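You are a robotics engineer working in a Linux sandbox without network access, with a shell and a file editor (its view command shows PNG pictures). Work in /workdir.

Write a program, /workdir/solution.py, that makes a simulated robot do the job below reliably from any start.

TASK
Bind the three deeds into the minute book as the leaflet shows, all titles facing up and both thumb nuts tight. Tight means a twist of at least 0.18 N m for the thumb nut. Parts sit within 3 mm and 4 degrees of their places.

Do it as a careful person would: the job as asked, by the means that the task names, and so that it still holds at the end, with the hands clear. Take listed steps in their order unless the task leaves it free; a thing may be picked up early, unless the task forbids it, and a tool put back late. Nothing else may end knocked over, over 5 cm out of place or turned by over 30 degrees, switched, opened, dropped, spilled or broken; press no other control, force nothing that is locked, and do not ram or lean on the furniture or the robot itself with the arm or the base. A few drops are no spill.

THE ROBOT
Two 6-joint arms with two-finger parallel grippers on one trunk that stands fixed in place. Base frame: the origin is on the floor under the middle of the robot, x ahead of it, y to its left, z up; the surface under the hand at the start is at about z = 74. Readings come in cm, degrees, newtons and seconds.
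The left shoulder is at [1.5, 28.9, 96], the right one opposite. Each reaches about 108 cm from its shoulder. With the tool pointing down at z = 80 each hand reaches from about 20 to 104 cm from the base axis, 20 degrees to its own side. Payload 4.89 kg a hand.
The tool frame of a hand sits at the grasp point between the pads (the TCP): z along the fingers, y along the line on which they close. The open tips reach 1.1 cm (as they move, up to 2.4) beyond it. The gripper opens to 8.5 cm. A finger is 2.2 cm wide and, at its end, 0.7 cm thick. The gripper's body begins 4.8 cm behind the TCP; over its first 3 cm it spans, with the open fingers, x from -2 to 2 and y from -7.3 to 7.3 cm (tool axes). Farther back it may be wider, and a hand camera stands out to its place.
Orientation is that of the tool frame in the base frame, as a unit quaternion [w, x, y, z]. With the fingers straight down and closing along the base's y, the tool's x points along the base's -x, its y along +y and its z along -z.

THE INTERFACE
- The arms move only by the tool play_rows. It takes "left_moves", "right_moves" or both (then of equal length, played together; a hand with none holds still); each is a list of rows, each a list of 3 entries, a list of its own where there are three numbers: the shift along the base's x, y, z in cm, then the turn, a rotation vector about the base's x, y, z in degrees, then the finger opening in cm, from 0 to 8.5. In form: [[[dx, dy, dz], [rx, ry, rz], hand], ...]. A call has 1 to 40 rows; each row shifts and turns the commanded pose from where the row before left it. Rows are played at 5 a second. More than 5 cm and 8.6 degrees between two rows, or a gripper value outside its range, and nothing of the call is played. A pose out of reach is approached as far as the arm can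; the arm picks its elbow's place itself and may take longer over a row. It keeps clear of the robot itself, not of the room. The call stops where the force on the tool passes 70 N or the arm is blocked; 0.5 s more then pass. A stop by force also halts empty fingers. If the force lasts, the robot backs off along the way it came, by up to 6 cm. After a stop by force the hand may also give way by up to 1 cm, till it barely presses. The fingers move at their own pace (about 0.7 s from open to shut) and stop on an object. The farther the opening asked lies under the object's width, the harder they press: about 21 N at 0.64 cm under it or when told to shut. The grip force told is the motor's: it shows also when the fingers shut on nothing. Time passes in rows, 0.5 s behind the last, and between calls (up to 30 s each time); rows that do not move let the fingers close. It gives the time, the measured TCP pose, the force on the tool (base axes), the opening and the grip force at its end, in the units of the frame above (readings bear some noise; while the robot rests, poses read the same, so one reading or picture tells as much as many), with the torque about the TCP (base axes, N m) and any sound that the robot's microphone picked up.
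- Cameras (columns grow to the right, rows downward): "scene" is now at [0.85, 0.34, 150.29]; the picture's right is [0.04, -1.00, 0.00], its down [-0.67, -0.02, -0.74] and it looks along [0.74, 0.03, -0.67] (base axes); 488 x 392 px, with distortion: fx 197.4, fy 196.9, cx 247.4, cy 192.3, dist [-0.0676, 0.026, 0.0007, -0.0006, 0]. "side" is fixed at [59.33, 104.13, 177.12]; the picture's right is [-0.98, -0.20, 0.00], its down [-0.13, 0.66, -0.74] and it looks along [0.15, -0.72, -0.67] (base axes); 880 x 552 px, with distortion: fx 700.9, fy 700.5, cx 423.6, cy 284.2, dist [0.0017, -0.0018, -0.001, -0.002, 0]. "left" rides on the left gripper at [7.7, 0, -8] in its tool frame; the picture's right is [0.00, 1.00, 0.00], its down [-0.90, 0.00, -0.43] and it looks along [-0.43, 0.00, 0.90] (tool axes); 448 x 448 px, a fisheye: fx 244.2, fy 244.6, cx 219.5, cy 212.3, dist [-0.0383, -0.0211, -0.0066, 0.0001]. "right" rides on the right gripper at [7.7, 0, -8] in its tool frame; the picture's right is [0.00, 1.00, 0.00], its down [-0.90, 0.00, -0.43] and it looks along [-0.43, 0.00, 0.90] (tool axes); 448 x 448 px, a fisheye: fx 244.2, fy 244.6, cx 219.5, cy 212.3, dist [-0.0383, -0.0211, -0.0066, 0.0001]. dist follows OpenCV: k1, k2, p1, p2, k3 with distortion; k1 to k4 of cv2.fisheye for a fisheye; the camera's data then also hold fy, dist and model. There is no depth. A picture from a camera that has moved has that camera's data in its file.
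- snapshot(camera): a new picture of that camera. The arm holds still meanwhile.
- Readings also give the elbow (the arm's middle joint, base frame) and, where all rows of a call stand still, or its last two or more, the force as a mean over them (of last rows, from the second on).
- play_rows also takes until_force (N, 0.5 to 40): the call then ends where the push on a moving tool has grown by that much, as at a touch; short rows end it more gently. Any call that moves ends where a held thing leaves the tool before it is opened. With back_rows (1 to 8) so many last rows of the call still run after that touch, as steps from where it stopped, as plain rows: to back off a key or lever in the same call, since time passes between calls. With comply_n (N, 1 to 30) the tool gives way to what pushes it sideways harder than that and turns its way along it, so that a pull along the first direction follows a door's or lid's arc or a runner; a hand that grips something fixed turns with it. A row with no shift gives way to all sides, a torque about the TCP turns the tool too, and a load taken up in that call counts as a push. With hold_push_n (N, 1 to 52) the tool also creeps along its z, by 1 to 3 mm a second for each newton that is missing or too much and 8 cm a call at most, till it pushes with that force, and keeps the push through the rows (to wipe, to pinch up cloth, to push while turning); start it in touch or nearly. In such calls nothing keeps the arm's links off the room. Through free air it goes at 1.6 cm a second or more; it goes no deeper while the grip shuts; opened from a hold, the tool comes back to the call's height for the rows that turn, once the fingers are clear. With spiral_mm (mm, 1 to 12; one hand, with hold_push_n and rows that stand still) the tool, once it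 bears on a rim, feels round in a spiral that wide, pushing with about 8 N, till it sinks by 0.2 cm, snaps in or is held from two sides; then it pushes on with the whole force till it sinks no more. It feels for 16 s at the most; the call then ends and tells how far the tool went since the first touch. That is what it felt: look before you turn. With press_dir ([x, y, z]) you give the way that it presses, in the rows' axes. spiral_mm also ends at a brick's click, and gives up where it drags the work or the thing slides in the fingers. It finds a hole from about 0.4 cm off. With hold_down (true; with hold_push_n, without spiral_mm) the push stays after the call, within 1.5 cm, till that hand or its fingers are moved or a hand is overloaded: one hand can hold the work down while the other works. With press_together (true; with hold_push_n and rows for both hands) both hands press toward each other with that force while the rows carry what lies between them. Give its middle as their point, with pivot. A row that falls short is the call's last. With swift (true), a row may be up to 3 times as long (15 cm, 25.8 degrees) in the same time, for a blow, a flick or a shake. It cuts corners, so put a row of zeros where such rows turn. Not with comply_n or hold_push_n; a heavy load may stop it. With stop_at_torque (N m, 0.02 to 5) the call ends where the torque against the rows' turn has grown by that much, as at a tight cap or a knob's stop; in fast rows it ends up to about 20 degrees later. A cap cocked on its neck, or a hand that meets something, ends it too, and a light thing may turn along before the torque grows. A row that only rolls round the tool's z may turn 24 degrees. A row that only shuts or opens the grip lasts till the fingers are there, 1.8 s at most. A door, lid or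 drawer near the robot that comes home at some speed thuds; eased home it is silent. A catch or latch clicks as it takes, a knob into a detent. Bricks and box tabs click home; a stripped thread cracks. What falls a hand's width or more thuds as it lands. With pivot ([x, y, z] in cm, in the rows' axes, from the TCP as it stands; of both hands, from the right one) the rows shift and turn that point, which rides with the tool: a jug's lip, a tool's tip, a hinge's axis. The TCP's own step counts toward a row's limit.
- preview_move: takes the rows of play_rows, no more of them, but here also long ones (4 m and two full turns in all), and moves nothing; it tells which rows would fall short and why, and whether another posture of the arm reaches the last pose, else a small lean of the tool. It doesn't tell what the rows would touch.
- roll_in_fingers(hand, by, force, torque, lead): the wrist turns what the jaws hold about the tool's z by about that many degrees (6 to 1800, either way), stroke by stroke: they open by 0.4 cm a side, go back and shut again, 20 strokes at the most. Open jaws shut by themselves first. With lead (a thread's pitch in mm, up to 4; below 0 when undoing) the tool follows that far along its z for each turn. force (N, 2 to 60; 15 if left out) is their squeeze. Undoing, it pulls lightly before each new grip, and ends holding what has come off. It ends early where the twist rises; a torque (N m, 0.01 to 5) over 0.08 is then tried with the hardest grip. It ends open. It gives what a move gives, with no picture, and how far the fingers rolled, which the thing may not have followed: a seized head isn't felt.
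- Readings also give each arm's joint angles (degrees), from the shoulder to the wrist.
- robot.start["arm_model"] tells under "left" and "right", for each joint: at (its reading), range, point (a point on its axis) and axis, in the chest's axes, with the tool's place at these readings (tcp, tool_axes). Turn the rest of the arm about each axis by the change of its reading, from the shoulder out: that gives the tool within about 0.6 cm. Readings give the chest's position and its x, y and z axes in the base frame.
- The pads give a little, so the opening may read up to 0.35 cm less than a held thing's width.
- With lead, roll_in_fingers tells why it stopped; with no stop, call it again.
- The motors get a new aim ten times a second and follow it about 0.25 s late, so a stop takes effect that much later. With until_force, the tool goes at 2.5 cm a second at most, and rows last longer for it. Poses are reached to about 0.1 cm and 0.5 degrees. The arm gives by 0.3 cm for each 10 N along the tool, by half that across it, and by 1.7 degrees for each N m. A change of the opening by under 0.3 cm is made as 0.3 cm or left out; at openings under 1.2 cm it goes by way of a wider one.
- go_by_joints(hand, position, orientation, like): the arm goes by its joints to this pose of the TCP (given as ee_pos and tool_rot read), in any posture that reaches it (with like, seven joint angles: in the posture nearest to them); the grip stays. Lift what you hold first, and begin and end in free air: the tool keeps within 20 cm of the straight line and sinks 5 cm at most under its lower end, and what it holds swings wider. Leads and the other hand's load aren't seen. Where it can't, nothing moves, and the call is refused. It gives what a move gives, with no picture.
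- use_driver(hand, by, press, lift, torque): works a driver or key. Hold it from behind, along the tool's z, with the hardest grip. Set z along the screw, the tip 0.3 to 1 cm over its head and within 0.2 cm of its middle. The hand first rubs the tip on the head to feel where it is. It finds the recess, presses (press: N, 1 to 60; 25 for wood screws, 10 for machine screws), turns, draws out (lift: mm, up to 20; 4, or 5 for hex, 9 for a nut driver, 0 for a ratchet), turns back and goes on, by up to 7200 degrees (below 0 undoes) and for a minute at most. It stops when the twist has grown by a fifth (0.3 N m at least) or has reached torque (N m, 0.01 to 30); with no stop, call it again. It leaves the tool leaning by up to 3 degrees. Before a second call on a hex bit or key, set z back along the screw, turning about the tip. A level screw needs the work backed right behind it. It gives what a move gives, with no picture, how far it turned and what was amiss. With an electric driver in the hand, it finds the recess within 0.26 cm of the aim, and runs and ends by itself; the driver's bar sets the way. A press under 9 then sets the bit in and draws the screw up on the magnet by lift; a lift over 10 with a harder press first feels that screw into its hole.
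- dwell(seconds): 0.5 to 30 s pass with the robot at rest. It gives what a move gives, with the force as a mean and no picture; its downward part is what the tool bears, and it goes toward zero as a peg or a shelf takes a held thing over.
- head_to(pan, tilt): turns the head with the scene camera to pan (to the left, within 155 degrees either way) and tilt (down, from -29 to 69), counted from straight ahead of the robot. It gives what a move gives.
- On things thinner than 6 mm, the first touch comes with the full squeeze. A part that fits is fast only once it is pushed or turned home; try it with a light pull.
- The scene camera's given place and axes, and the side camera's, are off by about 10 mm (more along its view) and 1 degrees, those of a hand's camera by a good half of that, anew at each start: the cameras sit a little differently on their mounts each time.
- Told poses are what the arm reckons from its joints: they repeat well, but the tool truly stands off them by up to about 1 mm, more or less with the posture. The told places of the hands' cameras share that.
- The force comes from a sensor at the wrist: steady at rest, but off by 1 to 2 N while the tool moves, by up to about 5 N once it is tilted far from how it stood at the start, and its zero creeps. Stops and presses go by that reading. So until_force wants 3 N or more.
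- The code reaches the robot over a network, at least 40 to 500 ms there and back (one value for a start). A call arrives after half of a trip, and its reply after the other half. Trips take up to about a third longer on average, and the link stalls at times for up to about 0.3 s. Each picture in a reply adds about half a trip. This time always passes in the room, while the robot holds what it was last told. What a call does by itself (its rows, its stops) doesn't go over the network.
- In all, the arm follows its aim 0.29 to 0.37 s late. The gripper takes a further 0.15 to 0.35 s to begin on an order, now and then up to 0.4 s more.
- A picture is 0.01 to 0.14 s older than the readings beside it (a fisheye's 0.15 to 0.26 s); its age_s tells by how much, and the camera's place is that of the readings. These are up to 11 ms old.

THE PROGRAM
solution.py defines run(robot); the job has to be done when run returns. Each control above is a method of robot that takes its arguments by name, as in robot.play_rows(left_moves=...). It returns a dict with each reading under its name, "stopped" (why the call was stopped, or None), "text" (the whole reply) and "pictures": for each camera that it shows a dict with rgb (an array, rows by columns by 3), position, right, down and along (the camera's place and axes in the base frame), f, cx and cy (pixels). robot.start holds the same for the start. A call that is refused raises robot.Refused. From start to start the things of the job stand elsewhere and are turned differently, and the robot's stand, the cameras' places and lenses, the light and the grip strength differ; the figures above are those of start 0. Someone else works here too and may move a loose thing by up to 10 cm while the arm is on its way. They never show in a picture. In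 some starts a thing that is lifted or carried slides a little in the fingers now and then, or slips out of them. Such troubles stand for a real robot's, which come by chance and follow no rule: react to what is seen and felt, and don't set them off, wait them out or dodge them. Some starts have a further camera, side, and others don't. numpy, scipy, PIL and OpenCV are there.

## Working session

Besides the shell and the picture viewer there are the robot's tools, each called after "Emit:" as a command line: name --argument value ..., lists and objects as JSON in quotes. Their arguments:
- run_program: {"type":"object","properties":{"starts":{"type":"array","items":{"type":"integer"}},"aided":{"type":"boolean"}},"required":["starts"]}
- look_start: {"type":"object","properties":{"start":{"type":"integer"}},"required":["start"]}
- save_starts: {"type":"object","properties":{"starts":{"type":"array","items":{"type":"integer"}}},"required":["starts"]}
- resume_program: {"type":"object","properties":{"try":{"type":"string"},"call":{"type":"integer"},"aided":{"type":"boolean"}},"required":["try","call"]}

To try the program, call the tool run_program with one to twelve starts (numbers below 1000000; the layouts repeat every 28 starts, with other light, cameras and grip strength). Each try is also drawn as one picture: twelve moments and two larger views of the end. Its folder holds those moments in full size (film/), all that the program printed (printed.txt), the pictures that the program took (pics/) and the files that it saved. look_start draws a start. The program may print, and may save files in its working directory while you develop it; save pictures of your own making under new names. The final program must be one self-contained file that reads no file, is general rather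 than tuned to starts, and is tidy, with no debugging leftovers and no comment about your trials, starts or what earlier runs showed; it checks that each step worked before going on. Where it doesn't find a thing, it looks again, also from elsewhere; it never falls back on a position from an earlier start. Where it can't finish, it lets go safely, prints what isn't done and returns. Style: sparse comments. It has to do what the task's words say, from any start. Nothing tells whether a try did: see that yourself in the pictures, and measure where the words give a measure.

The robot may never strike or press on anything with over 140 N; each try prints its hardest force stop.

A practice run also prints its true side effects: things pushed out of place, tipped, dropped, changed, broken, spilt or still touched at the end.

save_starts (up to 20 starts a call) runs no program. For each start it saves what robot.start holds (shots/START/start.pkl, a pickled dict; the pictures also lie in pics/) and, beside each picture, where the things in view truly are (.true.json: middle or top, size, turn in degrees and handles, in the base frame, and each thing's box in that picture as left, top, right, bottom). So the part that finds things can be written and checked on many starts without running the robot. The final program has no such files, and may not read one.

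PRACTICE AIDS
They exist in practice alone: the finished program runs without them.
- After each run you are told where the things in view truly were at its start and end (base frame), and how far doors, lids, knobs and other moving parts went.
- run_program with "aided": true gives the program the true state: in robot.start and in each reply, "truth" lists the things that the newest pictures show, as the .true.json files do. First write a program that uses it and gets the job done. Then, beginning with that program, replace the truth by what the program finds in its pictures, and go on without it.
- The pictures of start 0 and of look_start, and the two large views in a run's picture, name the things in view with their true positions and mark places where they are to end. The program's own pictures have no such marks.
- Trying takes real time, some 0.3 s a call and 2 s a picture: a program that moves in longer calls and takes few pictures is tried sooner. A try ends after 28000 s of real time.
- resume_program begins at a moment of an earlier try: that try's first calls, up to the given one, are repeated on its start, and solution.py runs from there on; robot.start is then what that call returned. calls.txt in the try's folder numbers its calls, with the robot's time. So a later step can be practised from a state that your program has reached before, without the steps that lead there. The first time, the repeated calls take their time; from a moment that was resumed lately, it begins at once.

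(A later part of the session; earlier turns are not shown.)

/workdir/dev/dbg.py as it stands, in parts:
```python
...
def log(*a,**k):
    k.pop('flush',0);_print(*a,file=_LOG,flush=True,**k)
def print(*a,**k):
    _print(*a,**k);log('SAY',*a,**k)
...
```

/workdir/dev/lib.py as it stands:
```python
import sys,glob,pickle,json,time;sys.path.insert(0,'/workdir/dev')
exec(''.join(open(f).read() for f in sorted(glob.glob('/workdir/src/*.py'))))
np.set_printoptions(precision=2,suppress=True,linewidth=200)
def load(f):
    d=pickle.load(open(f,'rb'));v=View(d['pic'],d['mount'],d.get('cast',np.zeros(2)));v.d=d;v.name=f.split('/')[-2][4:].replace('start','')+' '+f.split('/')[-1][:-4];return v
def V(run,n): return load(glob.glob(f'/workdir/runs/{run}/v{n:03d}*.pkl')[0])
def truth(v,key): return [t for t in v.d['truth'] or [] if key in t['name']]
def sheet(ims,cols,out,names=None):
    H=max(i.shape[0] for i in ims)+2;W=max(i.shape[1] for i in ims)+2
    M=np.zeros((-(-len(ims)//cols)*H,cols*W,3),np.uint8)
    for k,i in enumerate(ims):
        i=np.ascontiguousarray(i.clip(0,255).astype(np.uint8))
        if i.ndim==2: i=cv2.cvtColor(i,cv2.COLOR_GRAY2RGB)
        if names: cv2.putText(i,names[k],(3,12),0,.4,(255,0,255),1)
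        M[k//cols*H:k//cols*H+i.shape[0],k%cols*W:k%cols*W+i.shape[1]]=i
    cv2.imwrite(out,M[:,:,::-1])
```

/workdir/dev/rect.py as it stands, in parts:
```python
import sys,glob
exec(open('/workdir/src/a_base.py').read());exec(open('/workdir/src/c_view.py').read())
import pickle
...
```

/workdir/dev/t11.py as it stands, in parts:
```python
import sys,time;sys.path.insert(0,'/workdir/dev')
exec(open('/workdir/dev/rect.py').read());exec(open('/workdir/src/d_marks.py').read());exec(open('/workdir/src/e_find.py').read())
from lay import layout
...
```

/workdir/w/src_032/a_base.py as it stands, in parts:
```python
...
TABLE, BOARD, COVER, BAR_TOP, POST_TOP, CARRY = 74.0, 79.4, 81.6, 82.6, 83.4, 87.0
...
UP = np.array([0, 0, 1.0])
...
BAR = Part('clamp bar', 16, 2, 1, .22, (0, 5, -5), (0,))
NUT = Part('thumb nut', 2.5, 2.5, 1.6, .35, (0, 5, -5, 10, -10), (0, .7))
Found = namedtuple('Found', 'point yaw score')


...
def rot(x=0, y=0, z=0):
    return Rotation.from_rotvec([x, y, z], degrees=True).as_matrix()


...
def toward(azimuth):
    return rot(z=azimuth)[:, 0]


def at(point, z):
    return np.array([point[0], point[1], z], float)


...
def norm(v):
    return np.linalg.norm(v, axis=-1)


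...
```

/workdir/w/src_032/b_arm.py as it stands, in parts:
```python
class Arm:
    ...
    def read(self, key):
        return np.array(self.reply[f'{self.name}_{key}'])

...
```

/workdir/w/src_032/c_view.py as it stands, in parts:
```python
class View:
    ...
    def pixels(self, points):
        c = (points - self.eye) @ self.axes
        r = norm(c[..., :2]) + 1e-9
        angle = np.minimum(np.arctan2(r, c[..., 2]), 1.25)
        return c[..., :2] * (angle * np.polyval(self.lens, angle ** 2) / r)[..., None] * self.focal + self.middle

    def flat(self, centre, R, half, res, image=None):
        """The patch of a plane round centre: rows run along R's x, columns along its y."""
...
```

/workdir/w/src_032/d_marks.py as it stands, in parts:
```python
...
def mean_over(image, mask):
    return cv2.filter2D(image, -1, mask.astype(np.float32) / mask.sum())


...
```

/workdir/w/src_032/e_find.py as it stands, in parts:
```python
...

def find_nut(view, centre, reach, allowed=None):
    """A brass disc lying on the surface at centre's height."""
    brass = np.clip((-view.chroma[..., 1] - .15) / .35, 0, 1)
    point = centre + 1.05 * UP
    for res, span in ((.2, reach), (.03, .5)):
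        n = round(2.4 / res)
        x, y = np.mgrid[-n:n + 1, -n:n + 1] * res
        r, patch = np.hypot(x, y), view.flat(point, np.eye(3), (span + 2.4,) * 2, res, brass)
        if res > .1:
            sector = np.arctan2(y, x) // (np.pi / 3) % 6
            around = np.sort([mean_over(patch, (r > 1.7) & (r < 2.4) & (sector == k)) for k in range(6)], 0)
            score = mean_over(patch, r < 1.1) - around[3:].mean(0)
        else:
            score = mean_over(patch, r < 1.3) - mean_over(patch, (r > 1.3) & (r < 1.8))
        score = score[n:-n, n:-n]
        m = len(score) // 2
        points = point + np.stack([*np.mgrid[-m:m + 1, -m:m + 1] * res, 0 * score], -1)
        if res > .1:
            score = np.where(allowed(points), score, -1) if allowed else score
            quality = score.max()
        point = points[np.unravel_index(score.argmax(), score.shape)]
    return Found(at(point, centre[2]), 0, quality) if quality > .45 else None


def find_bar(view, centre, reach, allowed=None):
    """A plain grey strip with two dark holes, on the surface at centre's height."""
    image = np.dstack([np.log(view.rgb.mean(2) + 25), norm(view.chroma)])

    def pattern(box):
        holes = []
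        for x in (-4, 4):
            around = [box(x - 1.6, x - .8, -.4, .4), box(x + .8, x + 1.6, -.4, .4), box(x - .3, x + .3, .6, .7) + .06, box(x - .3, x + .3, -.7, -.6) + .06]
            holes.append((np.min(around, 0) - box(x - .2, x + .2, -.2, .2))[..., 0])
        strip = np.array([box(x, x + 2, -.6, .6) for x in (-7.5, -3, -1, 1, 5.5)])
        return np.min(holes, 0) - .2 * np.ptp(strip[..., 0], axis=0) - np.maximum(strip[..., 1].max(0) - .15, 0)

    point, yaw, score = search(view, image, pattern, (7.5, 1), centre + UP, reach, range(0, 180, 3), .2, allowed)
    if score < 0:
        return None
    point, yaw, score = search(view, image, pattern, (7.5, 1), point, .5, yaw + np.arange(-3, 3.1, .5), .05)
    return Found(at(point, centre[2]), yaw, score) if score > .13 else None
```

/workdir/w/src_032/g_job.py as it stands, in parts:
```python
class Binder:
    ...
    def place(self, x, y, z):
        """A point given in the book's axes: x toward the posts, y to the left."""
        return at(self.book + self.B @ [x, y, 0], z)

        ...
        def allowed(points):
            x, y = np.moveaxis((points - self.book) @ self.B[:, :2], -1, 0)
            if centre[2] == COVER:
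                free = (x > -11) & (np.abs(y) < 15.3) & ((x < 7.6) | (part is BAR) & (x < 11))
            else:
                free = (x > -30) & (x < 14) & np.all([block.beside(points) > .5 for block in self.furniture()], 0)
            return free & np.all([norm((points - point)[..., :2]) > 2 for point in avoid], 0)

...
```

View /workdir/w/m2.png

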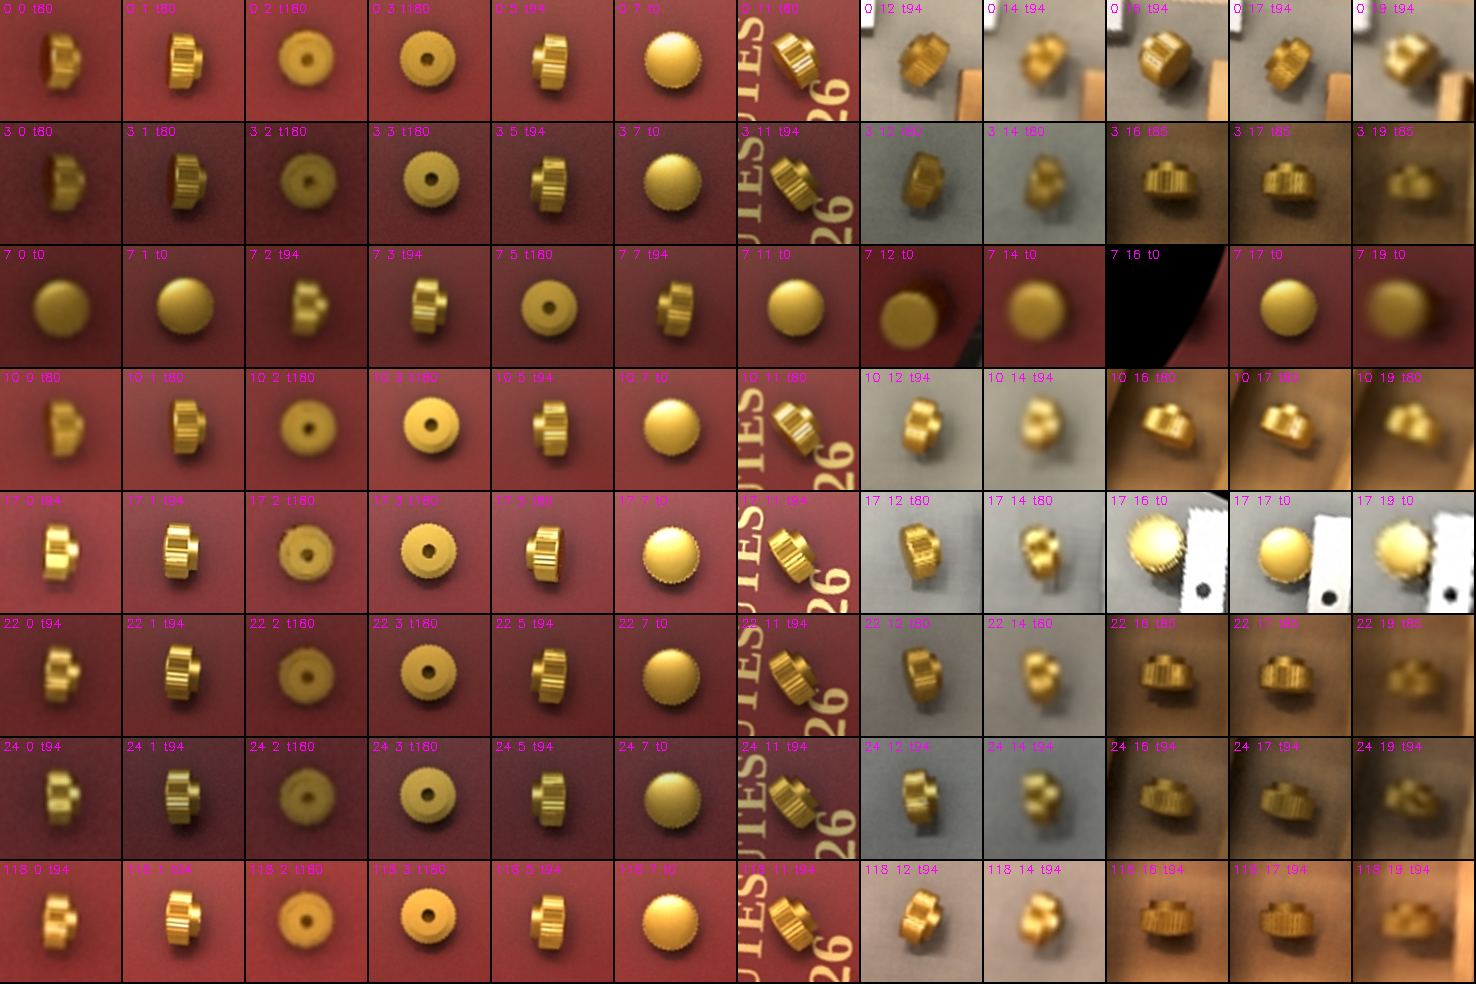

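```bash
cd /workdir; cat > dev/t24.py <<'EOF'
exec(open('/workdir/dev/lib.py').read())
ims,names=[],[]
for s in (3,10,22,24,118):
    fs=sorted(glob.glob(f'/workdir/runs/033_start{s}/v*.pkl'))[-20:]
    for k in (11,14,17,19):
        v=load(fs[k]);ts=sorted(truth(v,'thumb'),key=lambda t:-t['centre'][2])
        c=np.array(ts[0]['centre'])
        ch=v.flat(c,np.eye(3),(9,9),.1,v.chroma)
        print(s,k,'nut',ch[86:95,86:95].mean((0,1)),'ground',ch[60:70,86:95].mean((0,1)),ch[110:120,86:95].mean((0,1)),'cast',v.cast)
        ims+=[v.flat(c,np.eye(3),(9,9),.1),(-ch[...,1]-np.maximum(ch[...,0],0))*300];names+=[f"{s} {k}",'']
sheet(ims,8,'/workdir/w/m2.png',names)
EOF
python3 dev/t24.py
```

```text
Traceback (most recent call last):
  File "/workdir/dev/t24.py", line 9, in <module>
    print(s,k,'nut',ch[86:95,86:95].mean((0,1)),'ground',ch[60:70,86:95].mean((0,1)),ch[110:120,86:95].mean((0,1)),'cast',v.cast)
                                                                                                                          ^^^^^^
AttributeError: 'View' object has no attribute 'cast'
```

View /workdir/w/m2.png

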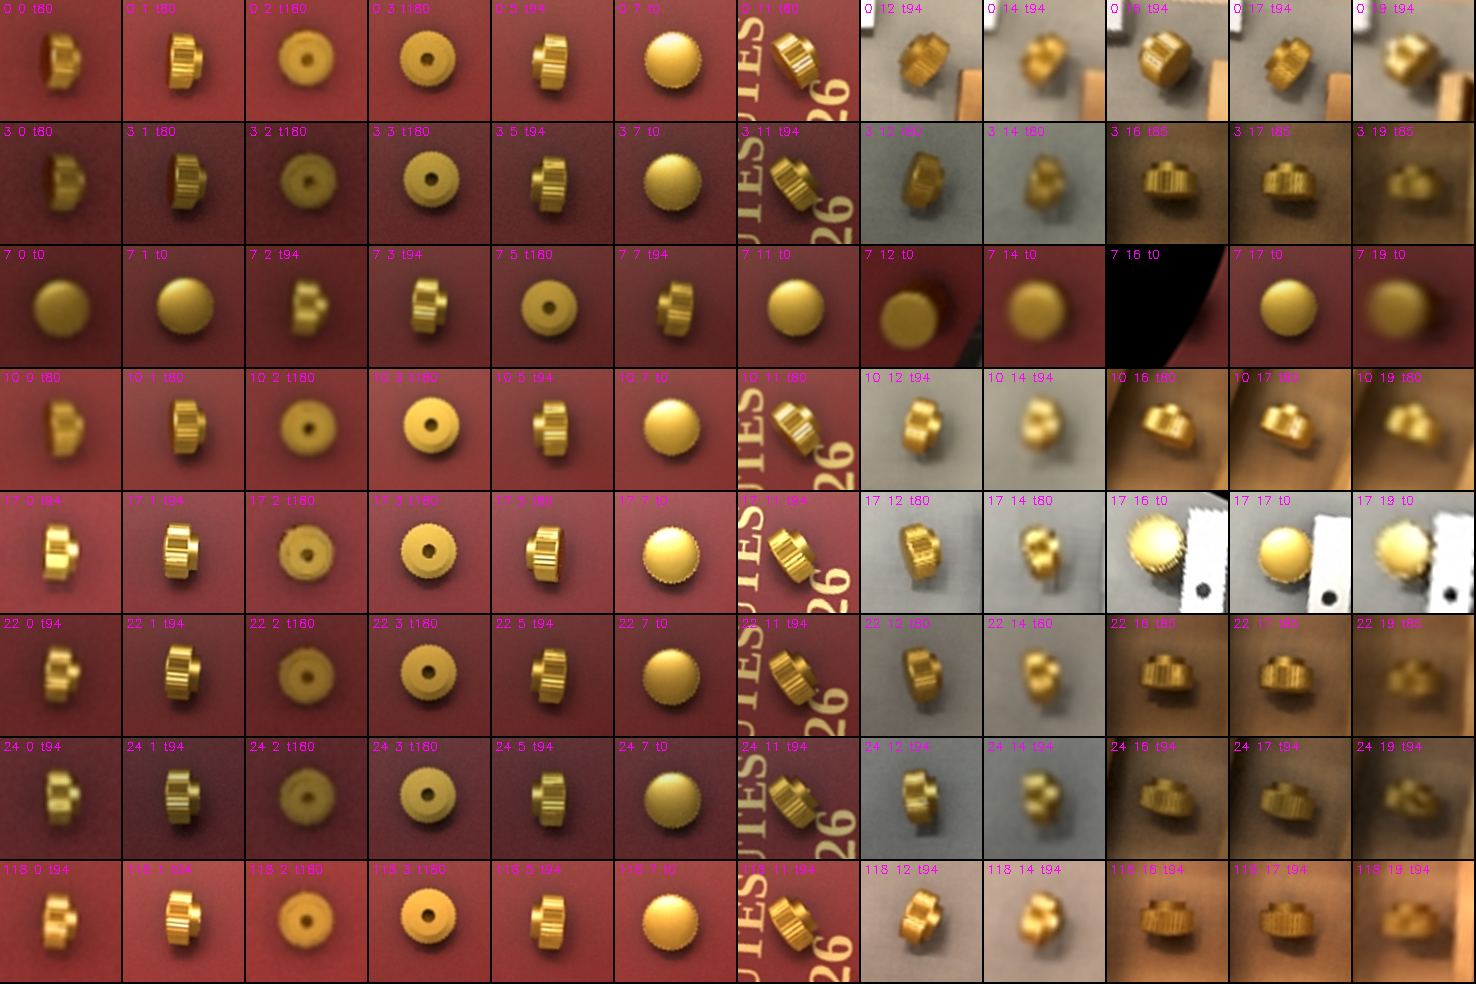

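```bash
cd /workdir; sed -i "s/v.cast/v.d['cast']/" dev/t24.py; python3 dev/t24.py && cp w/m2.png w/m3.png
```

```text
3 11 nut [ 0.22 -0.82] ground [0.53 0.07] [0.7  0.06] cast [ 0.01 -0.11]
3 14 nut [ 0.23 -0.8 ] ground [-0.    0.01] [-0.01  0.01] cast [ 0.01 -0.11]
3 17 nut [ 0.23 -0.81] ground [ 0.25 -0.27] [ 0.29 -0.37] cast [ 0.01 -0.11]
3 19 nut [ 0.23 -0.75] ground [ 0.27 -0.34] [ 0.29 -0.41] cast [ 0.01 -0.11]
10 11 nut [ 0.14 -0.48] ground [0.57 0.05] [0.75 0.05] cast [ 0.04 -0.12]
10 14 nut [ 0.15 -0.5 ] ground [ 0. -0.] [ 0.01 -0.  ] cast [ 0.04 -0.12]
10 17 nut [ 0.18 -0.51] ground [ 0.27 -0.3 ] [ 0.31 -0.39] cast [ 0.04 -0.12]
10 19 nut [ 0.16 -0.64] ground [ 0.28 -0.35] [ 0.3  -0.38] cast [ 0.04 -0.12]
22 11 nut [ 0.24 -0.82] ground [0.55 0.07] [0.67 0.01] cast [ 0.06 -0.1 ]
22 14 nut [ 0.19 -0.73] ground [0.   0.01] [0. 0.] cast [ 0.06 -0.1 ]
22 17 nut [ 0.23 -0.77] ground [ 0.26 -0.28] [ 0.3  -0.37] cast [ 0.06 -0.1 ]
22 19 nut [ 0.27 -0.82] ground [ 0.28 -0.37] [ 0.3 -0.4] cast [ 0.06 -0.1 ]
24 11 nut [ 0.22 -0.78] ground [0.54 0.08] [0.7  0.08] cast [ 0.   -0.05]
24 14 nut [ 0.18 -0.71] ground [-0.    0.02] [-0.    0.02] cast [ 0.   -0.05]
24 17 nut [ 0.27 -0.81] ground [ 0.25 -0.27] [ 0.29 -0.34] cast [ 0.   -0.05]
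24 19 nut [ 0.27 -0.82] ground [ 0.24 -0.27] [ 0.26 -0.3 ] cast [ 0.   -0.05]
118 11 nut [ 0.2  -0.79] ground [0.57 0.05] [0.73 0.05] cast [ 0.15 -0.12]
118 14 nut [ 0.1  -0.59] ground [0. 0.] [ 0.01 -0.  ] cast [ 0.15 -0.12]
118 17 nut [ 0.28 -0.88] ground [ 0.23 -0.28] [ 0.28 -0.38] cast [ 0.15 -0.12]
118 19 nut [ 0.28 -0.81] ground [ 0.25 -0.3 ] [ 0.28 -0.36] cast [ 0.15 -0.12]
```

View /workdir/w/m3.png

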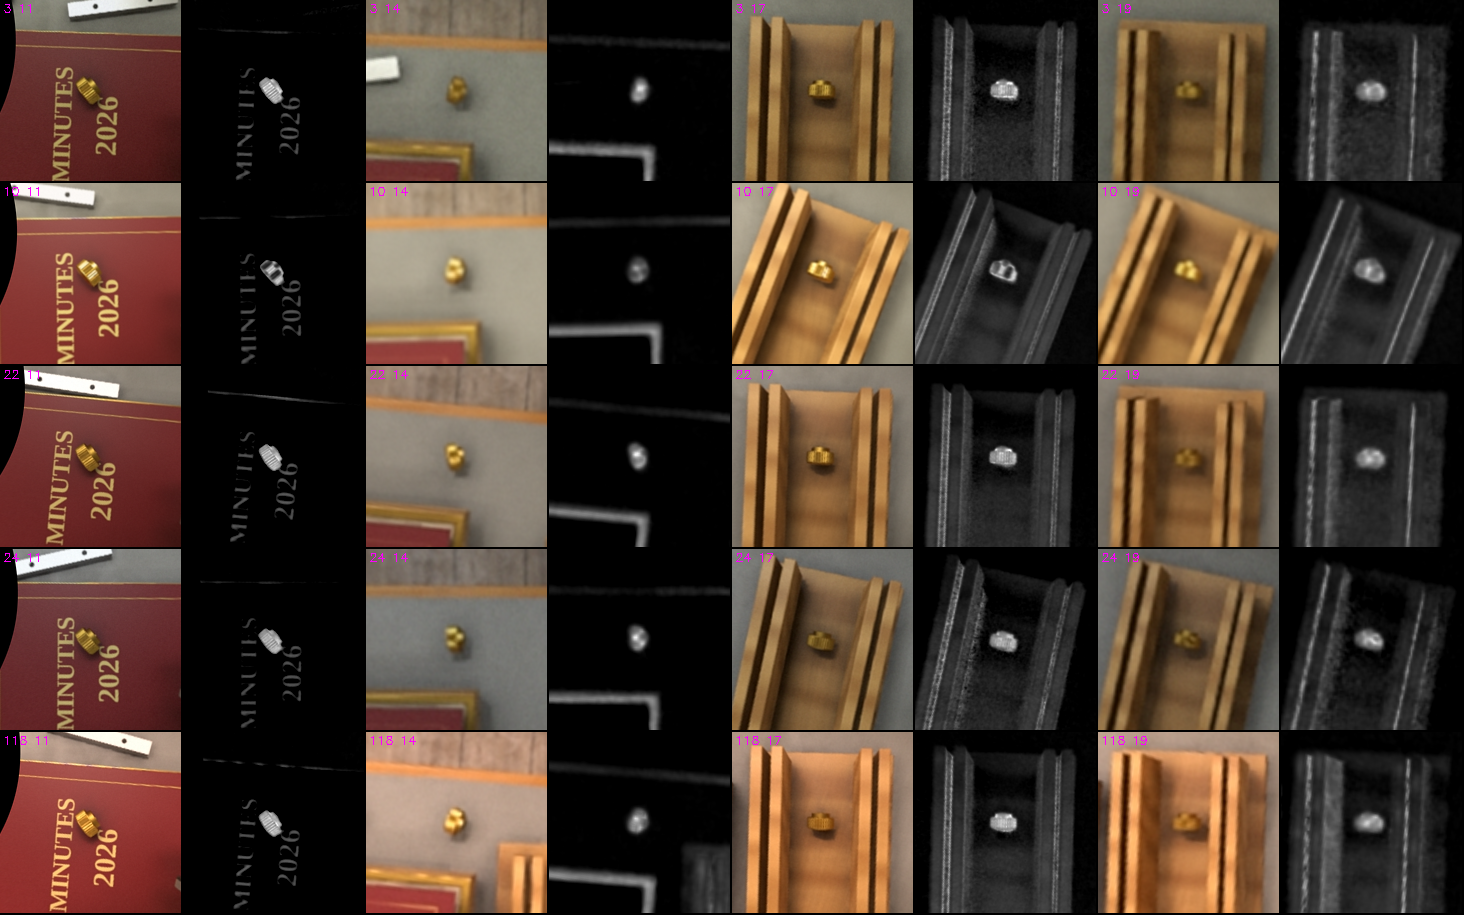

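```bash
cd /workdir; python3 - <<'EOF'
import re
p='src/a_base.py';s=open(p).read()
s=s.replace("""Found = namedtuple('Found', 'point yaw score')
""","""UPTURNED = NUT._replace(name='upturned nut')
TIPPED = NUT._replace(name='tipped nut', width=1.6, height=2.5, low=.6)
Found = namedtuple('Found', 'point yaw score part', defaults=[None])
""")
open(p,'w').write(s)
p='src/e_find.py';s=open(p).read()
a,b=s.index('def find_nut'),s.index('def find_bar')
s=s[:a]+'''def brass(view):
    return np.clip((-view.chroma[..., 1] - view.chroma[..., 0].clip(0) - .1) / .22, 0, 1)


def best_place(view, image, centre, reach, res, pattern, allowed=None):
    """Like search, for a pattern that gets the level patch and the x and y of a small window."""
    n, m = round(2.4 / res), round(reach / res)
    patch = view.flat(centre, np.eye(3), [(m + n) * res] * 2, res, image)
    score = pattern(patch, *np.mgrid[-n:n + 1, -n:n + 1] * res)[n:-n, n:-n]
    points = centre + np.stack([*np.mgrid[-m:m + 1, -m:m + 1] * res, 0 * score], -1)
    if allowed:
        score = np.where(allowed(points), score, -np.inf)
    return points[np.unravel_index(score.argmax(), score.shape)], score.max()


def find_nut(view, centre, reach, allowed=None):
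    """A brass nut on the surface at centre's height. A tipped nut has its hole to the left of its yaw."""
    def blob(patch, x, y):
        r, sector = np.hypot(x, y), np.arctan2(y, x) // (np.pi / 4) % 8
        around = np.sort([mean_over(patch, (r > 1.7) & (r < 2.4) & (sector == k)) for k in range(8)], 0)
        return mean_over(patch, r < 1.05) - around[5:].mean(0)

    def outline(yaw):
        def pattern(patch, x, y):
            along, across = (x * v[0] + y * v[1] for v in rot(z=yaw or 0).T[:2])
            shape = np.hypot(x, y) < 1.25 if yaw is None else (across > -.7) & (across < .8) & (abs(along) < np.where(across < .4, 1.2, .68))
            return mean_over(cv2.morphologyEx(patch, cv2.MORPH_CLOSE, np.ones((7, 7))) - .45, shape) * shape.mean()
        return pattern

    def disc(patch, x, y):
        r = np.hypot(x, y)
        return mean_over(patch, r < 1.3) - mean_over(patch, (r > 1.3) & (r < 1.8))

    def hole(patch, x, y):
        r = np.hypot(x, y)
        return mean_over(patch, (r > .4) & (r < .65)) - mean_over(patch, r < .25)

    image = brass(view)
    point, score = best_place(view, image, centre + 1.1 * UP, reach, .2, blob, allowed)
    if score < .45:
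        return None
    (point, _), yaw = max(((best_place(view, image, point, .6, .06, outline(yaw)), yaw) for yaw in (None, *range(0, 360, 5))),
                          key=lambda fit: fit[0][1])
    if yaw is not None:
        return Found(at(point, centre[2]), yaw, score, TIPPED)
    point = best_place(view, image, point, .5, .03, disc)[0]
    depth = best_place(view, np.log(view.rgb[..., 1] + 8), point + .4 * UP, .3, .05, hole)[1]
    view.depth = depth
    return Found(at(point, centre[2]), 0, score, UPTURNED if depth > .15 else NUT)


'''+s[b:]
s=s.replace("return Found(at(point, centre[2]), yaw, score) if score > .13","return Found(at(point, centre[2]), yaw, score, BAR) if score > .13")
open(p,'w').write(s)
EOF
cat > dev/t25.py <<'EOF'
exec(open('/workdir/dev/lib.py').read())
from multiprocessing import Pool
def one(f):
    v=load(f);out=[]
    for t in truth(v,'thumb'):
        c=np.array(t['centre']);ray=c-v.eye;d=norm(ray);ang=np.degrees(np.arccos(-ray[2]/d))
        if d>30 or ang>30 or c[2]>83 or not 2.4<v.d['T'][2,2]*-3<3.1 or v.d['P'][2]>97: continue
        kind='tipped nut' if 45<t['tilt']<135 else 'upturned nut' if t['tilt']>135 else 'thumb nut'
        g=COVER if c[2]>80 else 75 if c[2]>75.7 else TABLE
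        v.depth=0
        r=find_nut(v,at(c,g)+[.5,-.3,0],2)
        out.append((v.name,kind,g,round(ang),r and r.part.name,r and (r.point-c)[:2],r and r.yaw,r and r.score,v.depth,v.flat(c,np.eye(3),(3,3),.05),v.flat(c,np.eye(3),(3,3),.05,brass(v))*255))
    return out
fs=sorted(glob.glob('/workdir/runs/03[2-9]*/v*.pkl'))+sorted(glob.glob('/workdir/runs/025*/v*.pkl'))
R=sum(Pool(8).map(one,fs),[])
bad=[]
for kind in('thumb nut','upturned nut','tipped nut'):
  for g in (TABLE,75,COVER):
    q=[r for r in R if r[1]==kind and r[2]==g];ok=[r for r in q if r[4]==kind]
    if not q: continue
    e=np.array([norm(r[5]) for r in ok])
    print(kind,g,len(ok),'/',len(q),'err mean %.2f max %.2f'%(e.mean(),e.max()),'score min %.2f'%min(r[7] for r in ok),'depth %.2f..%.2f'%(min(r[8] for r in ok),max(r[8] for r in ok)))
    bad+=[r for r in q if r[4]!=kind or norm(r[5])>.45]
for r in bad: print(r[:9])
ims,names=[],[]
for r in bad+[r for r in R if r[4]=='tipped nut']:
    im=np.ascontiguousarray(r[9].astype(np.uint8))
    if r[4]=='tipped nut':
        p=r[5]/.05+60;q=p+toward(r[6]+90)[:2]*45
        cv2.line(im,(int(p[1]),int(p[0])),(int(q[1]),int(q[0])),(0,255,255),1)
    ims+=[im]+([r[10]] if any(r is b for b in bad) else []);names+=[r[0]]+([''] if any(r is b for b in bad) else [])
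sheet(ims,12,'/workdir/w/m4.png',names)
EOF
python3 dev/t25.py
```

```text
thumb nut 74.0 59 / 65 err mean 0.16 max 0.39 score min 0.91 depth -0.02..0.03
thumb nut 81.6 78 / 82 err mean 0.17 max 0.61 score min 0.76 depth -0.05..0.04
upturned nut 81.6 8 / 8 err mean 0.18 max 0.26 score min 1.00 depth 0.88..1.34
tipped nut 74.0 15 / 16 err mean 0.17 max 0.30 score min 0.83 depth 0.00..0.00/workdir/dev/t25.py:22: RuntimeWarning: Mean of empty slice.
  print(kind,g,len(ok),'/',len(q),'err mean %.2f max %.2f'%(e.mean(),e.max()),'score min %.2f'%min(r[7] for r in ok),'depth %.2f..%.2f'%(min(r[8] for r in ok),max(r[8] for r in ok)))
numpy/_core/_methods.py:144: RuntimeWarning: invalid value encountered in scalar divide
  ret = ret.dtype.type(ret / rcount)
Traceback (most recent call last):
  File "/workdir/dev/t25.py", line 22, in <module>
    print(kind,g,len(ok),'/',len(q),'err mean %.2f max %.2f'%(e.mean(),e.max()),'score min %.2f'%min(r[7] for r in ok),'depth %.2f..%.2f'%(min(r[8] for r in ok),max(r[8] for r in ok)))
                                                                       ~~~~~^^
ValueError: zero-size array to reduction operation maximum which has no identity
```

View /workdir/w/m4.png

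```text
The path /workdir/w/m4.png does not exist. Please provide a valid path.
```

```bash
cd /workdir; python3 - <<'EOF'
s=open('dev/t25.py').read()
s=s.replace("    print(kind,g,len(ok)","    if not ok: print(kind,g,'0 /',len(q))\n    else: print(kind,g,len(ok)")
open('dev/t25.py','w').write(s)
EOF
python3 dev/t25.py
```

```text
thumb nut 74.0 59 / 65 err mean 0.16 max 0.39 score min 0.91 depth -0.02..0.03
thumb nut 81.6 78 / 82 err mean 0.17 max 0.61 score min 0.76 depth -0.05..0.04
upturned nut 81.6 8 / 8 err mean 0.18 max 0.26 score min 1.00 depth 0.88..1.34
tipped nut 74.0 15 / 16 err mean 0.17 max 0.30 score min 0.83 depth 0.00..0.00
tipped nut 75 0 / 10
tipped nut 81.6 37 / 37 err mean 0.17 max 0.36 score min 0.60 depth 0.00..0.00
('17 v034', 'thumb nut', 74.0, 27, 'tipped nut', array([0.62, 0.08]), 290, np.float32(0.68149567), 0)
('17 v036', 'thumb nut', 74.0, 27, 'tipped nut', array([0.56, 0.02]), 285, np.float32(0.7071909), 0)
('17 v038', 'thumb nut', 74.0, 27, 'tipped nut', array([0.48, 0.1 ]), 295, np.float32(0.7239144), 0)
('17 v040', 'thumb nut', 74.0, 29, 'tipped nut', array([0.38, 0.16]), 315, np.float32(0.64431775), 0)
('17 v042', 'thumb nut', 74.0, 29, 'tipped nut', array([0.46, 0.16]), 315, np.float32(0.59104466), 0)
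('17 v044', 'thumb nut', 74.0, 28, 'tipped nut', array([0.44, 0.1 ]), 315, np.float32(0.60036856), 0)
('116 v045', 'thumb nut', 81.6, 13, 'tipped nut', array([ 0.28, -0.18]), 260, np.float32(0.81992793), 0)
('121 v041', 'thumb nut', 81.6, 21, 'thumb nut', array([-0.46, -0.04]), 0, np.float32(0.75646615), np.float32(-0.003215313))
('125 v047', 'thumb nut', 81.6, 20, 'tipped nut', array([0.08, 0.2 ]), 295, np.float32(0.5683646), 0)
('130 v035', 'thumb nut', 81.6, 28, None, None, None, None, 0)
('130 v044', 'thumb nut', 81.6, 30, 'thumb nut', array([0.53, 0.3 ]), 0, np.float32(1.0), np.float32(0.013944149))
('1 v044', 'thumb nut', 81.6, 16, 'tipped nut', array([ 0.22, -0.02]), 265, np.float32(0.7229146), 0)
('0 v051', 'tipped nut', 74.0, 27, 'upturned nut', array([-0.11, -0.18]), 0, np.float32(0.86933), np.float32(0.29764318))
('10 v052', 'tipped nut', 75, 1, 'upturned nut', array([-0.16,  0.03]), 0, np.float32(0.8666224), np.float32(0.41364002))
('10 v053', 'tipped nut', 75, 1, 'upturned nut', array([-0.16, -0.17]), 0, np.float32(0.7868156), np.float32(0.3731742))
('118 v052', 'tipped nut', 75, 1, 'thumb nut', array([0.02, 0.01]), 0, np.float32(0.9618888), np.float32(0.09058046))
('118 v053', 'tipped nut', 75, 1, 'thumb nut', array([ 0.05, -0.16]), 0, np.float32(0.9450184), np.float32(0.06584358))
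('22 v052', 'tipped nut', 75, 3, 'upturned nut', array([ 0.05, -0.04]), 0, np.float32(0.97429234), np.float32(0.2978964))
('22 v053', 'tipped nut', 75, 1, 'upturned nut', array([ 0.13, -0.22]), 0, np.float32(0.9554507), np.float32(0.29313946))
('24 v047', 'tipped nut', 75, 1, 'upturned nut', array([ 0.1 , -0.05]), 0, np.float32(0.95201343), np.float32(0.23362398))
('24 v048', 'tipped nut', 75, 1, 'upturned nut', array([ 0.28, -0.19]), 0, np.float32(0.9400898), np.float32(0.1676507))
('3 v049', 'tipped nut', 75, 1, 'upturned nut', array([0.02, 0.1 ]), 0, np.float32(0.98418313), np.float32(0.29702473))
('3 v050', 'tipped nut', 75, 1, 'upturned nut', array([ 0.05, -0.07]), 0, np.float32(0.97339845), np.float32(0.27157784))
```

View /workdir/w/m4.png

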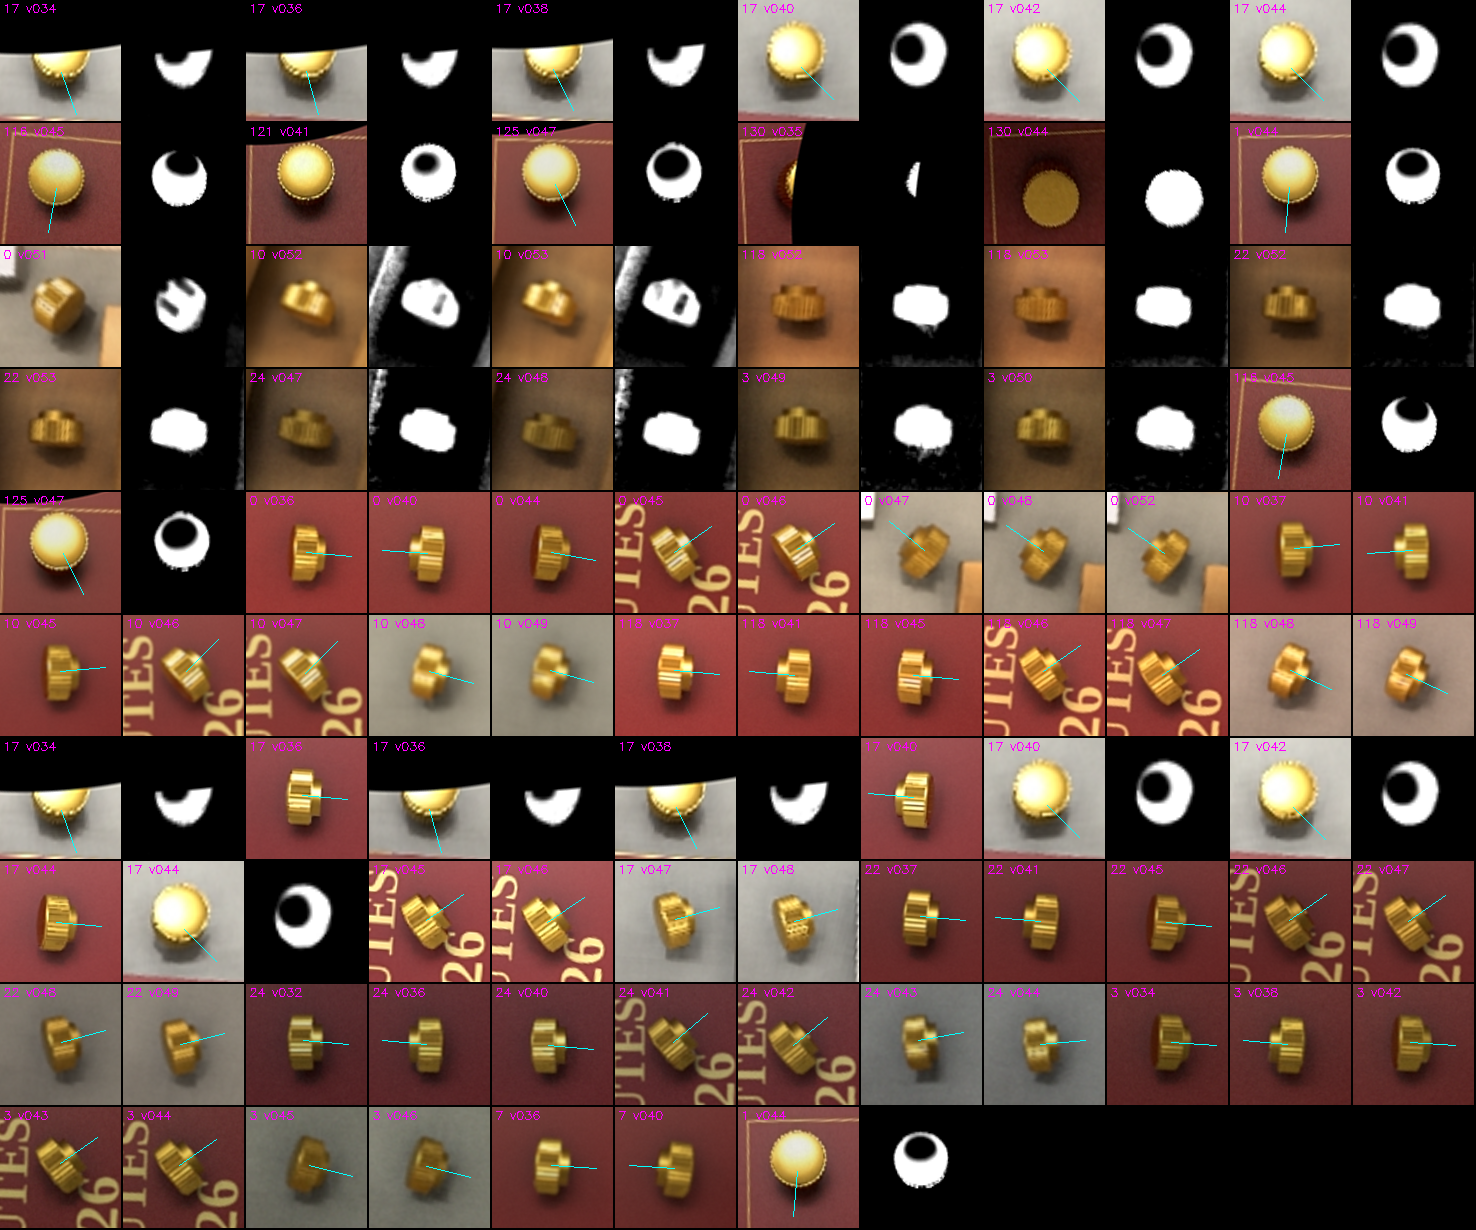

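```bash
cd /workdir; python3 - <<'EOF'
p='src/e_find.py';s=open(p).read()
a,b=s.index('def brass'),s.index('def find_bar')
s=s[:a]+'''def window(half, res):
    """The x, y and radius of each cell of a square patch."""
    x, y = np.mgrid[(slice(-round(half / res), round(half / res) + 1),) * 2] * res
    return x, y, np.hypot(x, y)


def brass_patch(view, centre, half, res):
    """How much each cell of a level patch looks like brass, or like glare amid brass."""
    red, blue = cv2.split(view.flat(centre, np.eye(3), (half, half), res, view.chroma))
    brass = np.clip((-blue - red.clip(0) - .1) / .22, 0, 1)
    glare = np.clip((view.flat(centre, np.eye(3), (half, half), res)[..., 1] - 170) / 30, 0, 1)
    amid = cv2.morphologyEx(brass, cv2.MORPH_CLOSE, np.uint8(window(1, res)[2] < .95))
    return np.maximum(brass, np.minimum(amid, glare))


def peak(score, centre, reach, res, allowed=None):
    """The best score within reach of a level patch's centre, and its place."""
    x, y, _ = window(len(score) // 2 * res, res)
    points = centre + np.dstack([x, y, 0 * x])
    score = np.where((np.maximum(abs(x), abs(y)) <= reach) & (allowed(points) if allowed else True), score, -np.inf)
    return score.max(), points[np.unravel_index(score.argmax(), score.shape)]


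def find_nut(view, centre, reach, allowed=None):
    """A brass nut on the surface at centre's height. A tipped nut has its hole to the left of its yaw."""
    point = centre + 1.1 * UP
    patch, (x, y, r) = brass_patch(view, point, reach + 2.4, .2), window(2.4, .2)
    sector = np.arctan2(y, x) // (np.pi / 4) % 8
    around = np.sort([mean_over(patch, (r > 1.7) & (r < 2.4) & (sector == k)) for k in range(8)], 0)
    score, point = peak(mean_over(patch, r < 1.05) - around[5:].mean(0), point, reach, .2, allowed)
    if score < .45:
        return None

    def fit(shape):
        return peak(mean_over(patch - .5, shape) * shape.mean(), point, .6, .04)

    def side_view(along, across):
        return (abs(across) < .9) & (abs(along) < np.where(across < .5, 1.3, .75))

    patch, (x, y, r) = brass_patch(view, point, 2.4, .04), window(1.6, .04)
    cells = np.dstack([x, y, 0 * x])
    tipped = {yaw: fit(side_view(cells @ toward(yaw), cells @ toward(yaw + 90))) for yaw in range(0, 360, 5)}
    yaw, (level, middle) = max(tipped, key=lambda yaw: tipped[yaw][0]), fit(r < 1.33)
    view.depth = level / tipped[yaw][0]
    if tipped[yaw][0] > .92 * level:
        return Found(at(tipped[yaw][1], centre[2]), yaw, score, TIPPED)
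    shade = np.log(view.flat(middle, np.eye(3), (2.4, 2.4), .04)[..., 1] + 8)
    hole, _ = peak(mean_over(shade, (r > .4) & (r < .65)) - mean_over(shade, r < .25), middle, .4, .04)
    return Found(at(middle, centre[2]), 0, score, UPTURNED if hole > .35 else NUT)


'''+s[b:]
open(p,'w').write(s)
s=open('dev/t25.py').read()
s=s.replace("v.flat(c,np.eye(3),(3,3),.05,brass(v))*255","brass_patch(v,c,3,.05)*255").replace("or v.d['P'][2]>97:","or v.d['P'][2]>97 or norm(v.pixels(c)-v.middle)>170:")
open('dev/t25.py','w').write(s)
EOF
python3 dev/t25.py
```

```text
thumb nut 74.0 54 / 59 err mean 0.16 max 0.32 score min 0.94 depth 1.09..1.32
thumb nut 81.6 73 / 75 err mean 0.17 max 0.37 score min 0.97 depth 1.10..1.34
upturned nut 81.6 8 / 8 err mean 0.17 max 0.27 score min 1.00 depth 1.33..1.34
tipped nut 74.0 15 / 15 err mean 0.16 max 0.26 score min 0.85 depth 0.58..0.71
tipped nut 75 10 / 10 err mean 0.18 max 0.33 score min 0.88 depth 0.78..0.98
tipped nut 81.6 37 / 37 err mean 0.17 max 0.46 score min 0.72 depth 0.55..0.68
('124 v030', 'thumb nut', 74.0, 1, 'tipped nut', array([ 0.02, -0.02]), 295, np.float32(0.98138285), np.float64(1.0620908451263753))
('124 v032', 'thumb nut', 74.0, 3, 'tipped nut', array([0.3 , 0.18]), 265, np.float32(0.93495077), np.float64(0.9471922080096791))
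('139 v032', 'thumb nut', 74.0, 1, 'tipped nut', array([0.18, 0.18]), 275, np.float32(0.9808047), np.float64(1.0757210289684926))
('17 v031', 'thumb nut', 74.0, 1, 'tipped nut', array([0.26, 0.06]), 275, np.float32(0.9856607), np.float64(1.081545791286613))
('17 v032', 'thumb nut', 74.0, 2, 'tipped nut', array([ 0.14, -0.02]), 285, np.float32(0.9759711), np.float64(1.0859581725098733))
('116 v045', 'thumb nut', 81.6, 13, 'tipped nut', array([ 0.06, -0.22]), 255, np.float32(0.94856495), np.float64(1.0853379294780832))
('116 v048', 'thumb nut', 81.6, 2, 'tipped nut', array([ 0.18, -0.1 ]), 275, np.float32(0.95969296), np.float64(1.0866422855051179))
('17 v040', 'tipped nut', 81.6, 3, 'tipped nut', array([ 0.02, -0.46]), 175, np.float32(0.849338), np.float64(0.6010073508551539))
```

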